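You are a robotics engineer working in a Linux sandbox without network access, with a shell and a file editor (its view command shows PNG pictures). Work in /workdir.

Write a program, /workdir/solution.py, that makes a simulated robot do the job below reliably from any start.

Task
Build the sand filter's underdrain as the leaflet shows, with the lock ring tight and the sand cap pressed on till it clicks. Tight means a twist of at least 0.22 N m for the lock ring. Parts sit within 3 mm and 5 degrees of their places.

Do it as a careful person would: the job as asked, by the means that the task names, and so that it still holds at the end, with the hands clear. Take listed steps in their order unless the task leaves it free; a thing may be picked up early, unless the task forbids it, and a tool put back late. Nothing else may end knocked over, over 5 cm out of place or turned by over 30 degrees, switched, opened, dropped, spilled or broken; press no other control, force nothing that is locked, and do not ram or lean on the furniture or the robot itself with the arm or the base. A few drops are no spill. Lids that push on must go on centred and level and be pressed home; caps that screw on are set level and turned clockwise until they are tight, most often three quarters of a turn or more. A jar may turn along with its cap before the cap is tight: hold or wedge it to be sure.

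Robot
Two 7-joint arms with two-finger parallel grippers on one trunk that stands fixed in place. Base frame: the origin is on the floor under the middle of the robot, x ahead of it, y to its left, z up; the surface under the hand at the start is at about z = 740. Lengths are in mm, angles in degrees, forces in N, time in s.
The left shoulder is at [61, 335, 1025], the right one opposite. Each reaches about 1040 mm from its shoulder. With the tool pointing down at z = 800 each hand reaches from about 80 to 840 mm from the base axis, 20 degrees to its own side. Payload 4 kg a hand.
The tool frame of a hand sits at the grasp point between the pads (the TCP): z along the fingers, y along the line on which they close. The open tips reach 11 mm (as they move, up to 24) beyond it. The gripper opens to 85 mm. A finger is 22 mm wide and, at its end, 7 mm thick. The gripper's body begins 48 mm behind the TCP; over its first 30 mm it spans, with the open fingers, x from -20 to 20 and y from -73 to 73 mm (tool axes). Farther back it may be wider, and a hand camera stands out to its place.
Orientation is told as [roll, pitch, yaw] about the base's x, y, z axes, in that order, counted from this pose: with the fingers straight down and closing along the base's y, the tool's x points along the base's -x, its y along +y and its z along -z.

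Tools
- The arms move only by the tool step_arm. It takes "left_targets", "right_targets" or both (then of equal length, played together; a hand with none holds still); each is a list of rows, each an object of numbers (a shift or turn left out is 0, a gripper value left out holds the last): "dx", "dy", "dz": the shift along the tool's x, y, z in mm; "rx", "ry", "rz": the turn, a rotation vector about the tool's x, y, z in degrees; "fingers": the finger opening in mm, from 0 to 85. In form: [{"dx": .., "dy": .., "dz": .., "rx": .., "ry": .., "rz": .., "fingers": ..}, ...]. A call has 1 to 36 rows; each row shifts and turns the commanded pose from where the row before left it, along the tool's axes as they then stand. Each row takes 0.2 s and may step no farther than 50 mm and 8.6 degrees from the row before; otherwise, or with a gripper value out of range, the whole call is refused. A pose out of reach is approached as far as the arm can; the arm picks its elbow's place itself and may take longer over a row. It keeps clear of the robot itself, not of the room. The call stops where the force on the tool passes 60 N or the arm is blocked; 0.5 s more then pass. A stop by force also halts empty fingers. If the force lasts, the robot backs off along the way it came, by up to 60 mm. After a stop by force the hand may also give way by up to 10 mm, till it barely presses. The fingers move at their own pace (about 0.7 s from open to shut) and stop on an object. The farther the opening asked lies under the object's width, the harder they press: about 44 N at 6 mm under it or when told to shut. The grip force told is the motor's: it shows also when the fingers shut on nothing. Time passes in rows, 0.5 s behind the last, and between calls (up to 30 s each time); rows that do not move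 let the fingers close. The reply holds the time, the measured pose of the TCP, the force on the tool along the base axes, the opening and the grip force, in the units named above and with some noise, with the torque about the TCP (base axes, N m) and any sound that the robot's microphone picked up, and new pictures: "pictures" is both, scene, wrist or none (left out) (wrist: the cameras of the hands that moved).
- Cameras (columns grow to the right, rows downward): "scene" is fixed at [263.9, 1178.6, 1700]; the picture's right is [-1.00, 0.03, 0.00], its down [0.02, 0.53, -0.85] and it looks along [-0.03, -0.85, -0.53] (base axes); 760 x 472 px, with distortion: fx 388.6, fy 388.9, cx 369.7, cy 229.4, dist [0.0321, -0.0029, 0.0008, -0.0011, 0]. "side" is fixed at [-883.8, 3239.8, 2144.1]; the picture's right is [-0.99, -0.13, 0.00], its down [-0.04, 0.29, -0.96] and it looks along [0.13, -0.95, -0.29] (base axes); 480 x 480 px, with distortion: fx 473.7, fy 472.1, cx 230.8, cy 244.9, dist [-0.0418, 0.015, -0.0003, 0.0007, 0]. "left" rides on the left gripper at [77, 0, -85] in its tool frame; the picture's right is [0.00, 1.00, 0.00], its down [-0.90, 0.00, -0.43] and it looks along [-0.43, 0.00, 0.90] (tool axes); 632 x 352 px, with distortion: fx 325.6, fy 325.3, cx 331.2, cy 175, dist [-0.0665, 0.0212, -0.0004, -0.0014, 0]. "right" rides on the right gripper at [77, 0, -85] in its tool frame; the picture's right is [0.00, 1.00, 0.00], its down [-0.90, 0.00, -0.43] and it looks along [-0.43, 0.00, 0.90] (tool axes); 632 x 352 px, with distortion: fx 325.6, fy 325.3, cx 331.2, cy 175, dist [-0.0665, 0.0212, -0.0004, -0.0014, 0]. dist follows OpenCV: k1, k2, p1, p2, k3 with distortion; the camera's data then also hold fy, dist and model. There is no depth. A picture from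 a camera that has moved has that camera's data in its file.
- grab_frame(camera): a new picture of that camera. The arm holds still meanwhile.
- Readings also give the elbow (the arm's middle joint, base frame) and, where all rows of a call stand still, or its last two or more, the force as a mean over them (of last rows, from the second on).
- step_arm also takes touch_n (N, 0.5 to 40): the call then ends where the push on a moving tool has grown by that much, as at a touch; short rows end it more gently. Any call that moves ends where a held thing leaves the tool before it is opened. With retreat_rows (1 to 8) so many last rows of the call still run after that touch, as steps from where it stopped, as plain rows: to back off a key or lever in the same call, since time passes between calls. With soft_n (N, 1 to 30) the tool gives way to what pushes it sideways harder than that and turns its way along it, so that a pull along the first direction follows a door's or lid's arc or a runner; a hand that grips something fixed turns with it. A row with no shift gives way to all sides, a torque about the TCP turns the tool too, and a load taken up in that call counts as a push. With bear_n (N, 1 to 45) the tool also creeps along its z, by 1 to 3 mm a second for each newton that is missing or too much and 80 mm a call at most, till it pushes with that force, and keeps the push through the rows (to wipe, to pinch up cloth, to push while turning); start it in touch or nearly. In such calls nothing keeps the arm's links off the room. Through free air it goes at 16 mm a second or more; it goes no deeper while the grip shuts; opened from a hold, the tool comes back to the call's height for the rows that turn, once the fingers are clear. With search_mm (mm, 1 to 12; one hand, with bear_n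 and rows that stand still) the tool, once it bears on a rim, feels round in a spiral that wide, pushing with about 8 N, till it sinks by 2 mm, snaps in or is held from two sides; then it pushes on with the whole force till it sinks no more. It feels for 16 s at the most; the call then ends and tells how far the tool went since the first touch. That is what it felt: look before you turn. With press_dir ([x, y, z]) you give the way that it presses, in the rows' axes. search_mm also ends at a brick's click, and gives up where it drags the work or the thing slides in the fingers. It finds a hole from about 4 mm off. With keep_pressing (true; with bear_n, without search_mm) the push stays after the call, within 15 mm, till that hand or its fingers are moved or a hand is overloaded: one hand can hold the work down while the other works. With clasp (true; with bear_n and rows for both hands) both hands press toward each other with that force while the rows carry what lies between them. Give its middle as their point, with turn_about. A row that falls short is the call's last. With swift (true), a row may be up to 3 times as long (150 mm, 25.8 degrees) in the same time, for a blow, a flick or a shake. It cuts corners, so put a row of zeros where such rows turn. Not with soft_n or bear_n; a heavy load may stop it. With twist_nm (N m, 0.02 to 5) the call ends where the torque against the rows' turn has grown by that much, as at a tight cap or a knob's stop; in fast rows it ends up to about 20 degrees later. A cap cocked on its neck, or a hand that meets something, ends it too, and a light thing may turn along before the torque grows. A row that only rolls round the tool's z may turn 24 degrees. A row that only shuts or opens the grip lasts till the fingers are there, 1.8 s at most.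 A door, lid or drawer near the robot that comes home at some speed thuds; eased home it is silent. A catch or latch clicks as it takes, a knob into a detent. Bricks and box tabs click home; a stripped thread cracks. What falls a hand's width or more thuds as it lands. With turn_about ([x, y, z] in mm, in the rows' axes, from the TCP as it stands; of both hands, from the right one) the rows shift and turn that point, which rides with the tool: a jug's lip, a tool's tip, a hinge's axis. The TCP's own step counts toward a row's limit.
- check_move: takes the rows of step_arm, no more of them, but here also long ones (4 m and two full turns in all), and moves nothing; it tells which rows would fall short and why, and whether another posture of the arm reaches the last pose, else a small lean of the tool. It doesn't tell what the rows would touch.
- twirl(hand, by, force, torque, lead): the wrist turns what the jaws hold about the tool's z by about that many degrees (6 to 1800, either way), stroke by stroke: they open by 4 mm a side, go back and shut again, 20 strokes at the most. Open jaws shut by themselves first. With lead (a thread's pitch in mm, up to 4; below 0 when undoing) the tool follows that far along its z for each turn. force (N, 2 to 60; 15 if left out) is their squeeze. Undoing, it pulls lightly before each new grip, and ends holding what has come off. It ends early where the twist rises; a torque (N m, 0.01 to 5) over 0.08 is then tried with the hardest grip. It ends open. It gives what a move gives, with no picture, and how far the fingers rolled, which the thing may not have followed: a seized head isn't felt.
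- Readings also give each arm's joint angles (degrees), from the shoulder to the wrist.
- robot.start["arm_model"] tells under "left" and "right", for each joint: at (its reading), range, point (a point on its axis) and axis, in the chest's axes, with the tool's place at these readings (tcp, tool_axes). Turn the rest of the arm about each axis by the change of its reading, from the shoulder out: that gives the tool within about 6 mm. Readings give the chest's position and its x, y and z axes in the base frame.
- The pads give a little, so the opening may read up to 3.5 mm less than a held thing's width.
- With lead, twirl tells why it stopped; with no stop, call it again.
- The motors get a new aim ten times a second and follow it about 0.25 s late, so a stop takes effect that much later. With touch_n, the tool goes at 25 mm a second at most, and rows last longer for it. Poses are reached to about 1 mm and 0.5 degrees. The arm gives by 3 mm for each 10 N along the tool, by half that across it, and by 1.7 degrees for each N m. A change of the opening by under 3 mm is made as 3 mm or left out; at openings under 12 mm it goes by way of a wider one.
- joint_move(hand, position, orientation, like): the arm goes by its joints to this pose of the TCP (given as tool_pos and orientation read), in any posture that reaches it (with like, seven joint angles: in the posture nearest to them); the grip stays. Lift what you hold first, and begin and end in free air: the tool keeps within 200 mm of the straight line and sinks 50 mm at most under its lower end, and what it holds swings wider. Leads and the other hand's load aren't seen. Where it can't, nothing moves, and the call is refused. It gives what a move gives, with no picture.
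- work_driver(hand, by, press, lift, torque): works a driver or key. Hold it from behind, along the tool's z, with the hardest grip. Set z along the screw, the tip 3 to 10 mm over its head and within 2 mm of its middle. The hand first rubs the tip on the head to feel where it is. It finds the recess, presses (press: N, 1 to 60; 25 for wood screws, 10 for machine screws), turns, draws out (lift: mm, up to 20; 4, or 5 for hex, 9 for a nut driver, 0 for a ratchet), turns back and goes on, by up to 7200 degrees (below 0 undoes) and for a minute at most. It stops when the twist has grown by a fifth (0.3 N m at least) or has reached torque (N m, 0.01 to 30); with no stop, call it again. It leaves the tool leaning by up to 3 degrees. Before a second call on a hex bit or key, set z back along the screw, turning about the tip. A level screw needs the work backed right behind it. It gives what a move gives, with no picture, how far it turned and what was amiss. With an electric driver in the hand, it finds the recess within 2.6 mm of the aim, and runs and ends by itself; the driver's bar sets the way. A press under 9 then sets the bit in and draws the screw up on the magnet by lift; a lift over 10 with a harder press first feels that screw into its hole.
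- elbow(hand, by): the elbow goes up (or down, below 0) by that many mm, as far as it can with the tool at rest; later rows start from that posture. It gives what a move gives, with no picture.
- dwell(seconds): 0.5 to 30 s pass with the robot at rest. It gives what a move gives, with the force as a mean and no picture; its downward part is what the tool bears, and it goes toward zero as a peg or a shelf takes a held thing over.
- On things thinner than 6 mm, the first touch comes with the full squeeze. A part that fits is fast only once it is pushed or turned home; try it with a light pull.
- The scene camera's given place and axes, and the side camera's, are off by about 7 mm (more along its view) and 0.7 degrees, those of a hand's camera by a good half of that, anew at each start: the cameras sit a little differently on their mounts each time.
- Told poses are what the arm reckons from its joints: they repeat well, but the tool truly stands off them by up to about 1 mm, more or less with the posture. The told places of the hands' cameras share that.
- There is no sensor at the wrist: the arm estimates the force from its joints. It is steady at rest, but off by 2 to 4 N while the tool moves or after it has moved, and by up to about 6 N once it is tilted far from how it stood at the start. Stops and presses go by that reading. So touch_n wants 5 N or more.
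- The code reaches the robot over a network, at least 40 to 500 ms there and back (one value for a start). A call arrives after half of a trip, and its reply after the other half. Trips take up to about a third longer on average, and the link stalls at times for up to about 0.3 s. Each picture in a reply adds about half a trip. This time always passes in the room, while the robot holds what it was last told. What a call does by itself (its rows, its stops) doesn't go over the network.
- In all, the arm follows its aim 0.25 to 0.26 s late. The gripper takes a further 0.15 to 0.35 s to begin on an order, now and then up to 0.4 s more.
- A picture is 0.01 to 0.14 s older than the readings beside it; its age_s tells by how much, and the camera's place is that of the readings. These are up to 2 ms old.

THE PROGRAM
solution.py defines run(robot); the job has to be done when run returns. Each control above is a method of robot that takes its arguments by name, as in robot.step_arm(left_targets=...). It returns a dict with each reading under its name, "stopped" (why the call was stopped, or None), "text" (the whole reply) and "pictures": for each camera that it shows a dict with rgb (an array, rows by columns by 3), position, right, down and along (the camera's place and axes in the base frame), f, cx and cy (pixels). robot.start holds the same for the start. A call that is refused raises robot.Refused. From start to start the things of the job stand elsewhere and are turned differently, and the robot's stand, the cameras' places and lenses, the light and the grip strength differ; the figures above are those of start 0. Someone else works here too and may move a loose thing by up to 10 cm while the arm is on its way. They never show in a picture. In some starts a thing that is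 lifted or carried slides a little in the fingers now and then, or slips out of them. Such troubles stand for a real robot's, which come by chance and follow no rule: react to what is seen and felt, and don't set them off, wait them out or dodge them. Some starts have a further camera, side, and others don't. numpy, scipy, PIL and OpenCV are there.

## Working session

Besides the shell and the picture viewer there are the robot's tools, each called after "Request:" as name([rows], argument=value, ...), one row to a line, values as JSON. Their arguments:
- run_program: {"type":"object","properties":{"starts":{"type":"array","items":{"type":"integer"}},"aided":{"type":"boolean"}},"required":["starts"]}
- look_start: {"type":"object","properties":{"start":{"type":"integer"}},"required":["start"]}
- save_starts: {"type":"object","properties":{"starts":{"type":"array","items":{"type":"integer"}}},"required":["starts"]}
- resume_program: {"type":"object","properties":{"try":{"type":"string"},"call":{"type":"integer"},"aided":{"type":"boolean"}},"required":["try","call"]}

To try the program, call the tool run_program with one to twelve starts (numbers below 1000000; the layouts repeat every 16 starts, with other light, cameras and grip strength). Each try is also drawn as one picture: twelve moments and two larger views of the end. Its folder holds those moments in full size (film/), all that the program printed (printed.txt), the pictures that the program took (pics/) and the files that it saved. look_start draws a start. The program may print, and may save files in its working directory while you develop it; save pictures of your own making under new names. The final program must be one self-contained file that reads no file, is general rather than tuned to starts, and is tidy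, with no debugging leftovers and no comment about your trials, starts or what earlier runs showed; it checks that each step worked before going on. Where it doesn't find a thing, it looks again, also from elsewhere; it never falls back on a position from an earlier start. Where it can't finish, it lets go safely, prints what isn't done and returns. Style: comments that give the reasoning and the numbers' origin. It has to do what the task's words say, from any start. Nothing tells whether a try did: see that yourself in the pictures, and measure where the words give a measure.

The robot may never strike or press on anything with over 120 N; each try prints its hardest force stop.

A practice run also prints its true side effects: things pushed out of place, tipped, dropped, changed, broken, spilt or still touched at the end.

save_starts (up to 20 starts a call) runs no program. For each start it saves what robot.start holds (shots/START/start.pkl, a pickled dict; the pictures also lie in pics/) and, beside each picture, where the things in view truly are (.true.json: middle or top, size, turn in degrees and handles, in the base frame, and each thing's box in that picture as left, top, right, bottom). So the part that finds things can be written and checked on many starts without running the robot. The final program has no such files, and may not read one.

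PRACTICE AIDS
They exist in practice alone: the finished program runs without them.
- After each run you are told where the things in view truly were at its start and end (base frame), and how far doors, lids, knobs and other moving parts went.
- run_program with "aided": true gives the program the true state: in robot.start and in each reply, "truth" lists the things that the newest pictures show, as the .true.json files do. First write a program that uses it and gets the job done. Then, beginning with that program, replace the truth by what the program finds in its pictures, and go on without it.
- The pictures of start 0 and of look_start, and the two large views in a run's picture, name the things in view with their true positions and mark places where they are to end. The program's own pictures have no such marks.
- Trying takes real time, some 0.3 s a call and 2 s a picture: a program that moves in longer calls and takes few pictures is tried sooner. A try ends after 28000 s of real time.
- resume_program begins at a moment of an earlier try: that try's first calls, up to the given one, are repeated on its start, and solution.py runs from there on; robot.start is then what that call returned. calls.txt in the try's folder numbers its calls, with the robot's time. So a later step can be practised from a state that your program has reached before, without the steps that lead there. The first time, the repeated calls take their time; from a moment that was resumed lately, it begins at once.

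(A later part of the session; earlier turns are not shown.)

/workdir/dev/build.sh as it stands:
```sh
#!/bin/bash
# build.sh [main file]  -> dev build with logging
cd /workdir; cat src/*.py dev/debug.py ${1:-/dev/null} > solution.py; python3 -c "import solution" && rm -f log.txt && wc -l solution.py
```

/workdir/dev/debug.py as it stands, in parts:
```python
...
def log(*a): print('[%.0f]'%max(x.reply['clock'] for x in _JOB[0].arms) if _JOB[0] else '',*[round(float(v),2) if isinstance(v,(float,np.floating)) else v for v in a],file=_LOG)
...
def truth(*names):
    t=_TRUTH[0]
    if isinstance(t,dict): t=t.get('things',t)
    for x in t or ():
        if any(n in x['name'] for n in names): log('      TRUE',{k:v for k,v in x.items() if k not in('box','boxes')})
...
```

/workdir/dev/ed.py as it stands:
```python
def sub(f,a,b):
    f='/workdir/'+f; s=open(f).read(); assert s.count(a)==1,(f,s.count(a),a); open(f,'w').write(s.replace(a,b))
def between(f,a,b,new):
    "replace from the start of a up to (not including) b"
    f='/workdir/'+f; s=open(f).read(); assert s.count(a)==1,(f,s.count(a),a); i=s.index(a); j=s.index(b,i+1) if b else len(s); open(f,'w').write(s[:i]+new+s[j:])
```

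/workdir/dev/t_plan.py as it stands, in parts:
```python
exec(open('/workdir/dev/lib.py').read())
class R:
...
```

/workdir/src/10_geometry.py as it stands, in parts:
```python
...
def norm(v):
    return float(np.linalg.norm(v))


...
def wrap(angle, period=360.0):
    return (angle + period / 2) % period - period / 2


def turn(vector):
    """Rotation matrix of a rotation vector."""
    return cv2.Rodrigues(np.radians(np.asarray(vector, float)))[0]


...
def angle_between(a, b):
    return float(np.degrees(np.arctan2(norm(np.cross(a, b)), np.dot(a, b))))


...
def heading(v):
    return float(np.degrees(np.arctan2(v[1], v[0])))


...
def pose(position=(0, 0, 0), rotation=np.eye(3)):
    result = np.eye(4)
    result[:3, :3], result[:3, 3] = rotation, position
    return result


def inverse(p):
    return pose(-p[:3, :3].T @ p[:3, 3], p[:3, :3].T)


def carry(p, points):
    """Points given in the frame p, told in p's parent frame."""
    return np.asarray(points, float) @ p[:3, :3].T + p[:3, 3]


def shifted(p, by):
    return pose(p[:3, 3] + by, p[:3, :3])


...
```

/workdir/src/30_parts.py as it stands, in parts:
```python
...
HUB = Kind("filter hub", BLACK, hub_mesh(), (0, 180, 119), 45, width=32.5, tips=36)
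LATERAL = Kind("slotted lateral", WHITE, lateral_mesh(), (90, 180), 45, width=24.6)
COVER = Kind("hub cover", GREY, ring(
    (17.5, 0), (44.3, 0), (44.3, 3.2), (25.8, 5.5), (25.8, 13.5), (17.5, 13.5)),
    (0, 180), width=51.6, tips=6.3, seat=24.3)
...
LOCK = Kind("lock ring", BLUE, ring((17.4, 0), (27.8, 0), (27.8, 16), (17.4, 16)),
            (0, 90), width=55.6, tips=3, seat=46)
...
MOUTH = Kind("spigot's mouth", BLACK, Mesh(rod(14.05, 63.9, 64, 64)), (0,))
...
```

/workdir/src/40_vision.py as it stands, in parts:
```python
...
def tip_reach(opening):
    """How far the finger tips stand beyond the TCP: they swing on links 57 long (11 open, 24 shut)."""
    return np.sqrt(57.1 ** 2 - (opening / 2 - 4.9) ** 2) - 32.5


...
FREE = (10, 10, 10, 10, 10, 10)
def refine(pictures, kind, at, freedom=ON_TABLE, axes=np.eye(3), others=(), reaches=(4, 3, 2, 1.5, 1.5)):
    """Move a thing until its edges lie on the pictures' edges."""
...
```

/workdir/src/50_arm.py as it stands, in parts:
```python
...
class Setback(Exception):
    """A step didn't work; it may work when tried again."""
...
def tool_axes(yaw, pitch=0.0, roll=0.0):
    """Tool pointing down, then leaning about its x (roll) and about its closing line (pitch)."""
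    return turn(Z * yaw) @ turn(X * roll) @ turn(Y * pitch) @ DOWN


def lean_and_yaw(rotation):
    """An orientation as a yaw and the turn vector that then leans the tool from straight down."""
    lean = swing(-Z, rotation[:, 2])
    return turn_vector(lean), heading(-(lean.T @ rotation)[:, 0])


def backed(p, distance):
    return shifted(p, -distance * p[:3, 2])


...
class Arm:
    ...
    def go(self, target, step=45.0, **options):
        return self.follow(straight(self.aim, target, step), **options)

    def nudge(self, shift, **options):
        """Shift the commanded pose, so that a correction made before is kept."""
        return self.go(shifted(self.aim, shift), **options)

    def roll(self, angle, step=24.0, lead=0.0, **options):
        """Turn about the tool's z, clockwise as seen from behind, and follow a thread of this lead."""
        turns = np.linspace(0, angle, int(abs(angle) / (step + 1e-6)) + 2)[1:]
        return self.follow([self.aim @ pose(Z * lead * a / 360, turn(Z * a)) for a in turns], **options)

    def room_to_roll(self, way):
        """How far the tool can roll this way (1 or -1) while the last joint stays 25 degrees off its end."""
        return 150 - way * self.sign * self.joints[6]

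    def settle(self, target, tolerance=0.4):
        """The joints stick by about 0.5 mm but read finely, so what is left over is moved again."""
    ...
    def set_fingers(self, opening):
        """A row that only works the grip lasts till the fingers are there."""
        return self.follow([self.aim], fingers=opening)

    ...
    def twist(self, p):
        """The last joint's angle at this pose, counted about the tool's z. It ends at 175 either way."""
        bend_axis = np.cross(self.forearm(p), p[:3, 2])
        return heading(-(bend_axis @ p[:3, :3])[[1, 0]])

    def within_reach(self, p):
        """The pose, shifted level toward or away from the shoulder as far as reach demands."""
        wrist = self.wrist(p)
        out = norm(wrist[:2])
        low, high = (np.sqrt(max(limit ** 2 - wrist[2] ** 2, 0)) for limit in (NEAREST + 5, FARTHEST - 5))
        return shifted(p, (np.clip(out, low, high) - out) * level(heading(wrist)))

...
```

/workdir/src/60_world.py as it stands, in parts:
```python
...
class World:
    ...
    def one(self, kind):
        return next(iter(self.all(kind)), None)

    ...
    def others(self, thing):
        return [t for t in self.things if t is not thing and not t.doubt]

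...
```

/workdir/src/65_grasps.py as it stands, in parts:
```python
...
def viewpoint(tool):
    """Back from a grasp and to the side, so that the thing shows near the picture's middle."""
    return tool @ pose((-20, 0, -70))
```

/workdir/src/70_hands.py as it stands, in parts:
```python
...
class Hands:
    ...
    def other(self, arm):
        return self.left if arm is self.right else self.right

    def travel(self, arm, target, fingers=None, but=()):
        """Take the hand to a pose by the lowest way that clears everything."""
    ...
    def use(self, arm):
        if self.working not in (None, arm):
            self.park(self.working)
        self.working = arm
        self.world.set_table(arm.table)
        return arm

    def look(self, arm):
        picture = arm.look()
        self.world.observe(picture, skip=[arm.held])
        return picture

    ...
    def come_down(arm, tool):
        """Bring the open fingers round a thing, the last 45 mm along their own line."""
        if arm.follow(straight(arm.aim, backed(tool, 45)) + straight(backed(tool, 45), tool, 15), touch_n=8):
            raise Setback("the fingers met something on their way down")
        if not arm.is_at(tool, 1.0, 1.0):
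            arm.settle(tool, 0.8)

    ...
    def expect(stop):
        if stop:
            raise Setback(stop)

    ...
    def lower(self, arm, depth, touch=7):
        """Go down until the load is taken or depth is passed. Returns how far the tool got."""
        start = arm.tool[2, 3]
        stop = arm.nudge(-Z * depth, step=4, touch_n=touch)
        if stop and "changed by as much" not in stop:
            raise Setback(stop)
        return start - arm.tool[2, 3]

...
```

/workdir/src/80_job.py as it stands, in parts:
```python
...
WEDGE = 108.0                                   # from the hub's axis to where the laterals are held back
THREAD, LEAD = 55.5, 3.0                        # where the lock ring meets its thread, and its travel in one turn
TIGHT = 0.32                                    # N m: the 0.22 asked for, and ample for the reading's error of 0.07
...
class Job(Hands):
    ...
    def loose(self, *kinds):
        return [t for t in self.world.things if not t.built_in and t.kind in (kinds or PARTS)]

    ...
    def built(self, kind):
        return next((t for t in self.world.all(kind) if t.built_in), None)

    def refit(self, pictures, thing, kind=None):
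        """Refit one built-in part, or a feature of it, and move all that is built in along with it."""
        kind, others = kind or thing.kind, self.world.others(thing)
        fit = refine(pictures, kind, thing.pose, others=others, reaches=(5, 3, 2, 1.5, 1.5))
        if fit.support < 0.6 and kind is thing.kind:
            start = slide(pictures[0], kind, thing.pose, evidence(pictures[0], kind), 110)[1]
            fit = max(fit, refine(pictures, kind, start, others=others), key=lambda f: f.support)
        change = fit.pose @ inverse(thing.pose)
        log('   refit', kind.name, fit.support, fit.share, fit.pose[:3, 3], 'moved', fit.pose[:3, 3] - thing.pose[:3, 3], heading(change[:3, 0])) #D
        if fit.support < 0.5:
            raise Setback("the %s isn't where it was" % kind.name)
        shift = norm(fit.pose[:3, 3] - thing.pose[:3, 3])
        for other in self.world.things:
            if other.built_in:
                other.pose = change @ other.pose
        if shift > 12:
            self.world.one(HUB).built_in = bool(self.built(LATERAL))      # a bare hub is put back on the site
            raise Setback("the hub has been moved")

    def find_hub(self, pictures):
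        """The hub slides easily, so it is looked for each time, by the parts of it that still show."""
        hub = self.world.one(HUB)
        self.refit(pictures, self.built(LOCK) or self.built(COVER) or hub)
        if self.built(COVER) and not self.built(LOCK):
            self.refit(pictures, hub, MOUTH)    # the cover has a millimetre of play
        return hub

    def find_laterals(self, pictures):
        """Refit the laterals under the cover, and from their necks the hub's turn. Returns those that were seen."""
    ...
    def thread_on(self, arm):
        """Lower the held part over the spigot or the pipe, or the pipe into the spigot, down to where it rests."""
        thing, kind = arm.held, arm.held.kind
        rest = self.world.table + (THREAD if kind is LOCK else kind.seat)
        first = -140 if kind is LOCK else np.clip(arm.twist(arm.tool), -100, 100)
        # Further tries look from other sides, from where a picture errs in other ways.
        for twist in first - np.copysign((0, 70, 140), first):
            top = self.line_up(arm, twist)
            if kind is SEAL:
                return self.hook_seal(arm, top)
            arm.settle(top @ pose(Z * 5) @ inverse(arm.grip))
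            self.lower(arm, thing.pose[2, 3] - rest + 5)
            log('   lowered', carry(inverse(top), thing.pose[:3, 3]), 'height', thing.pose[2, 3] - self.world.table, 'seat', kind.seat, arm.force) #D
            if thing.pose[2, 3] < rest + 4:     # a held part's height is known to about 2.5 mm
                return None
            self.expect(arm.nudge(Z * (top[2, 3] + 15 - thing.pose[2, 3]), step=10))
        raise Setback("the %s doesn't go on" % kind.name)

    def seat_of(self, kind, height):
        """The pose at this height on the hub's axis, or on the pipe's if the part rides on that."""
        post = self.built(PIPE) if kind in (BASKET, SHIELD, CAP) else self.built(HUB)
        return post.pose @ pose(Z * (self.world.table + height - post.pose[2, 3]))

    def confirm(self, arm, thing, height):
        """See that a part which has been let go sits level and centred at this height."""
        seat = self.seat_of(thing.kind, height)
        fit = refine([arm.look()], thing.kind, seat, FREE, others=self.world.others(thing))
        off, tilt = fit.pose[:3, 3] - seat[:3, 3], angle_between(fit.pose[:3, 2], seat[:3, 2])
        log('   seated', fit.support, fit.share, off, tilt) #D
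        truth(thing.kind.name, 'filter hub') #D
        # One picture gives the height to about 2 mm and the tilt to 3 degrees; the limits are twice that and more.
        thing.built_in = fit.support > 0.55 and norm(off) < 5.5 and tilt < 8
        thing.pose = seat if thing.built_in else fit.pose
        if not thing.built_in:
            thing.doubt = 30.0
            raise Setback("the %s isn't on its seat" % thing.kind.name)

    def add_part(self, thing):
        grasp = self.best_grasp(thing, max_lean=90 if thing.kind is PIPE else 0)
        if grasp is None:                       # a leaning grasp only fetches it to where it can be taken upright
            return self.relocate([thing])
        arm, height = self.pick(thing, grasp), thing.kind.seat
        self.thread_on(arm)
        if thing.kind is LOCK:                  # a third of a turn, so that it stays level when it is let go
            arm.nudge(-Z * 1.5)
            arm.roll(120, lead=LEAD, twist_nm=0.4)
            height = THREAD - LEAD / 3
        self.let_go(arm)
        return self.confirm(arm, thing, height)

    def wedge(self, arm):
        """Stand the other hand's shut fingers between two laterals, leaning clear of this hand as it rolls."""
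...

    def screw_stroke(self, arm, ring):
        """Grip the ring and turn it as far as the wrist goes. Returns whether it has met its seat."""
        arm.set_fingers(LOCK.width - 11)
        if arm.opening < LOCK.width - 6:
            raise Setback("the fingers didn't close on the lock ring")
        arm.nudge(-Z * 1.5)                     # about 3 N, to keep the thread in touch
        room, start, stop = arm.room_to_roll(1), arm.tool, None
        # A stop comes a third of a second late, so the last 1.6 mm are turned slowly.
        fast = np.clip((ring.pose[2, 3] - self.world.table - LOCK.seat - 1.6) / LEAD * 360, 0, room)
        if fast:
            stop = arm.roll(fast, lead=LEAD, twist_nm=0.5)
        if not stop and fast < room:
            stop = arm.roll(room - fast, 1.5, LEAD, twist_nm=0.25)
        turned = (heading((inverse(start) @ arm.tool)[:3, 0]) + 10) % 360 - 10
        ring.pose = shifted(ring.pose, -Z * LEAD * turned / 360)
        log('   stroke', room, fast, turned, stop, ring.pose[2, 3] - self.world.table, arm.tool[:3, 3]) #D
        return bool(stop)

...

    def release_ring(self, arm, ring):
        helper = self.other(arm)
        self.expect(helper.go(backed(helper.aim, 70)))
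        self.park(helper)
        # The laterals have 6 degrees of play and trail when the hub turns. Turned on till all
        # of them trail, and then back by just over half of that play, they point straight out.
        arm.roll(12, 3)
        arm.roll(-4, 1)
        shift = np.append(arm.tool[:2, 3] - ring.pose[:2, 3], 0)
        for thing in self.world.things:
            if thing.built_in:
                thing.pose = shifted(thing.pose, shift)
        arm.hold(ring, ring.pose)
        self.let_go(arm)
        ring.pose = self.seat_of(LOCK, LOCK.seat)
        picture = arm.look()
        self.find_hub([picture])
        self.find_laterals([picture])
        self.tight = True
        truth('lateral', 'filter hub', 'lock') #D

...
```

```bash
cd /workdir
cat > /tmp/e.py <<'EOF'
import sys; sys.path.insert(0,'/workdir/dev')
from ed import *
f='src/80_job.py'
sub(f,'THREAD, LEAD = 55.5, 3.0 ','THREAD, LEAD = 55.0, 3.0 ')
between(f,'    def screw_stroke(self, arm, ring):','    def release_ring(','''    def screw_stroke(self, arm, ring, feel):
        """Grip the ring and turn it as far as the wrist goes, or till it is tight. feel() gives the twist."""
        def screw(angle, **options):
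            start = arm.tool
            stop = arm.roll(angle, lead=LEAD, **options)
            ring.pose = shifted(ring.pose, -Z * LEAD / 360 * (wrap(heading((inverse(start) @ arm.tool)[:3, 0]) - angle / 2) + angle / 2))
            return stop

        def to_go():
            return (ring.pose[2, 3] - self.world.table - LOCK.seat) / LEAD * 360

        arm.set_fingers(LOCK.width - 11)
        if arm.opening < LOCK.width - 6:
            raise Setback("the fingers didn't close on the lock ring")
        arm.nudge(-Z * 1.5)                     # about 3 N, to keep the thread in touch
        if to_go() > 50:
            screw(min(to_go() - 40, arm.room_to_roll(1)), twist_nm=0.6)
        log('   stroke', to_go(), arm.room_to_roll(1), feel(), arm.tool[:3, 3], arm.reply['stopped']) #D
        # Once the star is held, each degree adds up to 0.26 N m, and a stop by torque would come too late.
        while arm.room_to_roll(1) > 5 and feel() < TIGHT:
            self.expect(screw(1 if feel() > 0.08 else 2 if abs(to_go()) < 90 else 4))
            log('   twist', to_go(), feel(), arm.reply[arm.side + '_torque'][2]) #D
        if feel() >= TIGHT and to_go() > 360:
            raise Setback("the lock ring binds before it is down")
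        return feel() >= TIGHT

    def tighten(self):
        """Screw the lock ring down in strokes while the other hand holds the star back and feels the twist."""
        hub, ring, arm = self.built(HUB), self.built(LOCK), self.use(self.working)

        def over_ring(yaw):
            return pose(ring.pose[:3, 3] + Z * (LOCK.tips + tip_reach(LOCK.width)), tool_axes(yaw))

        yaw = min(range(0, 360, 10), key=lambda a: abs(arm.twist(over_ring(a)) + 140))
        self.travel(arm, viewpoint(over_ring(yaw)), fingers=LOCK.width + 12)
        picture = arm.look()
        self.find_hub([picture])
        self.find_laterals([picture])
        self.come_down(arm, over_ring(yaw))
        helper = self.wedge(arm)
        lever, idle = carry(helper.tool, Z * 18) - hub.pose[:3, 3], helper.force

        def feel():
            """A resting arm's force reading is steady, unlike the torque reading of the turning one."""
            return np.cross(np.array(arm.reply[helper.side + "_force"]) - idle, lever)[2] / 1000

        for _ in range(6):                      # four strokes make the three turns
            if self.screw_stroke(arm, ring, feel):
                print("The lock ring holds a twist of %.2f N m." % feel())
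                return self.release_ring(arm, ring)
            arm.set_fingers(LOCK.width + 11)
            self.expect(arm.go(pose((*arm.tool[:2, 3], max(over_ring(0)[2, 3], arm.tool[2, 3] - 3)), tool_axes(lean_and_yaw(arm.tool[:3, :3])[1]))))
            self.expect(arm.roll(-arm.room_to_roll(-1)))
        raise Setback("the lock ring doesn't get tight")

''')
sub(f,'''        helper = self.other(arm)
        self.expect(helper.go(backed(helper.aim, 70)))
''','''        helper = self.other(arm)
        self.expect(arm.roll(-4))               # takes the load off the other hand
        self.expect(helper.go(backed(helper.aim, 70)))
''')
sub(f,'arm.roll(12, 3)','arm.roll(14, 3)')
sub(f,'''            arm.settle(top @ pose(Z * 5) @ inverse(arm.grip))
            self.lower(arm, thing.pose[2, 3] - rest + 5)
            log('   lowered', carry(inverse(top), thing.pose[:3, 3]), 'height', thing.pose[2, 3] - self.world.table, 'seat', kind.seat, arm.force) #D
            if thing.pose[2, 3] < rest + 4:     # a held part's height is known to about 2.5 mm
                return None
''','''            drift = np.zeros(3)
            for aside in (0, 0, 1, -1):         # the play is under 1 mm, and the arm drifts by as much on its way down
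                arm.settle(top @ pose(X * aside - drift + Z * 5) @ inverse(arm.grip))
                self.lower(arm, thing.pose[2, 3] - rest + 5)
                log('   lowered', carry(inverse(top), thing.pose[:3, 3]), 'height', thing.pose[2, 3] - self.world.table, 'seat', kind.seat, arm.force) #D
                if thing.pose[2, 3] < rest + 4:     # a held part's height is known to about 2.5 mm
                    return None
                drift = np.clip(drift + (carry(inverse(top), thing.pose[:3, 3]) - X * aside) * (0.7, 0.7, 0), -1, 1)
''')
between(f,'    def confirm(self, arm, thing, height):','    def add_part(self, thing):','''    def confirm(self, arm, thing, height):
        """See that a part which has been let go sits level and centred at this height; in doubt, from three sides."""
        seat = self.seat_of(thing.kind, height)
        thing.pose, thing.built_in = seat, True
        for spin in (0, 70, 70):
            if spin:
                around = pose(seat[:3, 3], turn(Z * np.copysign(spin, arm.twist(arm.tool)))) @ pose(-seat[:3, 3])
                self.travel(arm, arm.within_reach(around @ arm.aim))
            fit = refine([arm.look()], thing.kind, seat, FREE, others=self.world.others(thing))
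            off, tilt = fit.pose[:3, 3] - seat[:3, 3], angle_between(fit.pose[:3, 2], seat[:3, 2])
            log('   seated', fit.support, fit.share, off, tilt) #D
            truth(thing.kind.name, 'filter hub') #D
            # One picture gives the height to about 2 mm and the tilt to 3 degrees; the limits are twice that and more.
            if fit.support > 0.5 and norm(off) < 5.5 and tilt < 8:
                return
        thing.built_in, thing.doubt = False, 30.0
        raise Setback("the %s isn't on its seat" % thing.kind.name)

''')
sub(f,'''        if fit.support < 0.5:
            raise Setback("the %s isn't where it was" % kind.name)
        shift''','''        if fit.support < 0.4:                   # the hub's black edges on black bring it down to 0.7 as it is
            raise Setback("the %s isn't where it was" % kind.name)
        shift''')
sub(f,'''        if self.built(COVER) and not self.built(LOCK):
            self.refit(pictures, hub, MOUTH)    # the cover has a millimetre of play
''','''        if not self.built(LOCK) and not self.loose(LATERAL):
            self.refit(pictures, hub, MOUTH)    # what the next part goes over; the cover has a millimetre of play
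''')
EOF
python3 /tmp/e.py; dev/build.sh; sed -n '/def release_ring/,/def press_cap/p' src/80_job.py
```

```text
2013 solution.py
    def release_ring(self, arm, ring):
        helper = self.other(arm)
        self.expect(arm.roll(-4))               # takes the load off the other hand
        self.expect(helper.go(backed(helper.aim, 70)))
        self.park(helper)
        # The laterals have 6 degrees of play and trail when the hub turns. Turned on till all
        # of them trail, and then back by just over half of that play, they point straight out.
        arm.roll(14, 3)
        arm.roll(-4, 1)
        shift = np.append(arm.tool[:2, 3] - ring.pose[:2, 3], 0)
        for thing in self.world.things:
            if thing.built_in:
                thing.pose = shifted(thing.pose, shift)
        arm.hold(ring, ring.pose)
        self.let_go(arm)
        ring.pose = self.seat_of(LOCK, LOCK.seat)
        picture = arm.look()
        self.find_hub([picture])
        self.find_laterals([picture])
        self.tight = True
        truth('lateral', 'filter hub', 'lock') #D

    def press_cap(self):
```

```bash
cd /workdir && ls && wc -l src/*.py && ls runs | tail -8
```

```text
dev
pics
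runs
shots
solution.py
src
start0
   97 src/10_geometry.py
   98 src/20_mesh.py
  116 src/30_parts.py
  329 src/40_vision.py
  224 src/50_arm.py
  173 src/60_world.py
   45 src/65_grasps.py
  267 src/70_hands.py
  579 src/80_job.py
 1928 total
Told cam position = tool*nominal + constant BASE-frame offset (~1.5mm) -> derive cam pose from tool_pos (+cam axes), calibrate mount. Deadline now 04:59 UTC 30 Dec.
Source is split in src/NN_*.py, concatenated by dev/build.sh into solution.py
Measured (dev/meas*.py): hub R45, wall ri40, notch floor z7, teeth top 24.3, halfwidth 7.5, chamfer 1.7x3, floor z4, spigot r16 (thread 16.4 from z~32), bore top r14.4, H64.
lateral (centre 0): knob -50..-46 r9.25; neck ..-38.3 r7; collar ..-32; tube r12.3; end 42.5..50; seated centre 84.1 from hub axis (+-0.7).
cover r17.5..44.2 rim h3, boss r25.8 h13.5; lock r17.4..27.8 h16; seal r17.5..25 h7.5; shield r13..29 rim1.5 boss r17.7 from z3.5 to 12; cap r16.5 h15.5 cone to r6.4 at 22.6; basket bottom r~19, ring r25..28.5 z22..32; pipe r10..12.5 h175 collar r16.3 z113..116
Arm: rows are relative to COMMANDED pose; stiction +-0.5mm, measured pose accurate; ~2.3N/mm axial; after touch stop cmd pose = where it got, gives way till ~0N. closed tips touch table at TCP z=764.
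Lateral insertion idea: descend 1.5mm outward to axis z~31 (collar beside wall, knob still free), move in to -0.4, descend. shots/16..55 saved too.
Table always shaded teal; colour classes rel. to table median (log R/G, B/G, G) separate well. Layout of start n = n%16 exactly (only hands' start, light, cams differ). Always `export OMP_NUM_THREADS=1`.
src/: 10 geometry,20 mesh,30 parts,40 vision,50 arm,60 world,70 job. dev/build.sh dev/m_xxx.py = dev build (adds dev/debug.py logging: pNNN.png/pkl per picture, log(), save_state/load_state). dev/lib.py = offline import + overlay helpers.
Survey+calibration (m_prep) works on starts 0,3 (run 008). (Don't cat /tmp/lay.txt: long.)
Wrote 65_grasps, 70_hands, 80_job (lines ending "#D" are dev logs -> runs/N/log.txt; strip in final). dev/m_a.py main. run 009: start3 got 8 laterals+cover in.
Seal squashes: outside grip fails; WALL grip (fingers 0, reads 10.2, axis 19.3 aside) holds. Slides in fingers ~3mm along gravity (start0). dev/resume.sh STATE main.py + resume_program(try, call); dev/ed.py sub/between helpers.
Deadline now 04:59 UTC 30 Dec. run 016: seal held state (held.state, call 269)
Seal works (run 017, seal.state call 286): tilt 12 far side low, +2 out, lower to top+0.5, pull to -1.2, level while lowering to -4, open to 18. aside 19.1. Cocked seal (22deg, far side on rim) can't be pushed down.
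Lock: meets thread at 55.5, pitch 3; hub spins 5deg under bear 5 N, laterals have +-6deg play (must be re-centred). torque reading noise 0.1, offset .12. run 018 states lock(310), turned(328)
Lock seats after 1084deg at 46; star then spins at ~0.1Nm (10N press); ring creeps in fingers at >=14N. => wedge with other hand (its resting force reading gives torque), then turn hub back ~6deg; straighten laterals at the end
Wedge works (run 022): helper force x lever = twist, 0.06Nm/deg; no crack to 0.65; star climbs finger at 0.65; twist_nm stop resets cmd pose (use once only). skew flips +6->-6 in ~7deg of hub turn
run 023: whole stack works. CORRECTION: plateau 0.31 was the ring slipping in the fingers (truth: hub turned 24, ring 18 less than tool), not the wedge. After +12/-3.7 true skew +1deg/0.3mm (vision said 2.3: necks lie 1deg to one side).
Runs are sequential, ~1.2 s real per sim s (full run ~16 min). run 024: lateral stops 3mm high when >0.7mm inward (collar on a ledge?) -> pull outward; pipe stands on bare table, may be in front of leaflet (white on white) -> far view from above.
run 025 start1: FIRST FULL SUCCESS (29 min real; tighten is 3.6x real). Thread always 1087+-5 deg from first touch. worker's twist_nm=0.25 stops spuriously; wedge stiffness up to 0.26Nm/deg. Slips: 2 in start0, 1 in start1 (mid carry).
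019_start3
020_start3
021_start3
022_start3
023_start3
024_start0
024_start1
025_start1
```

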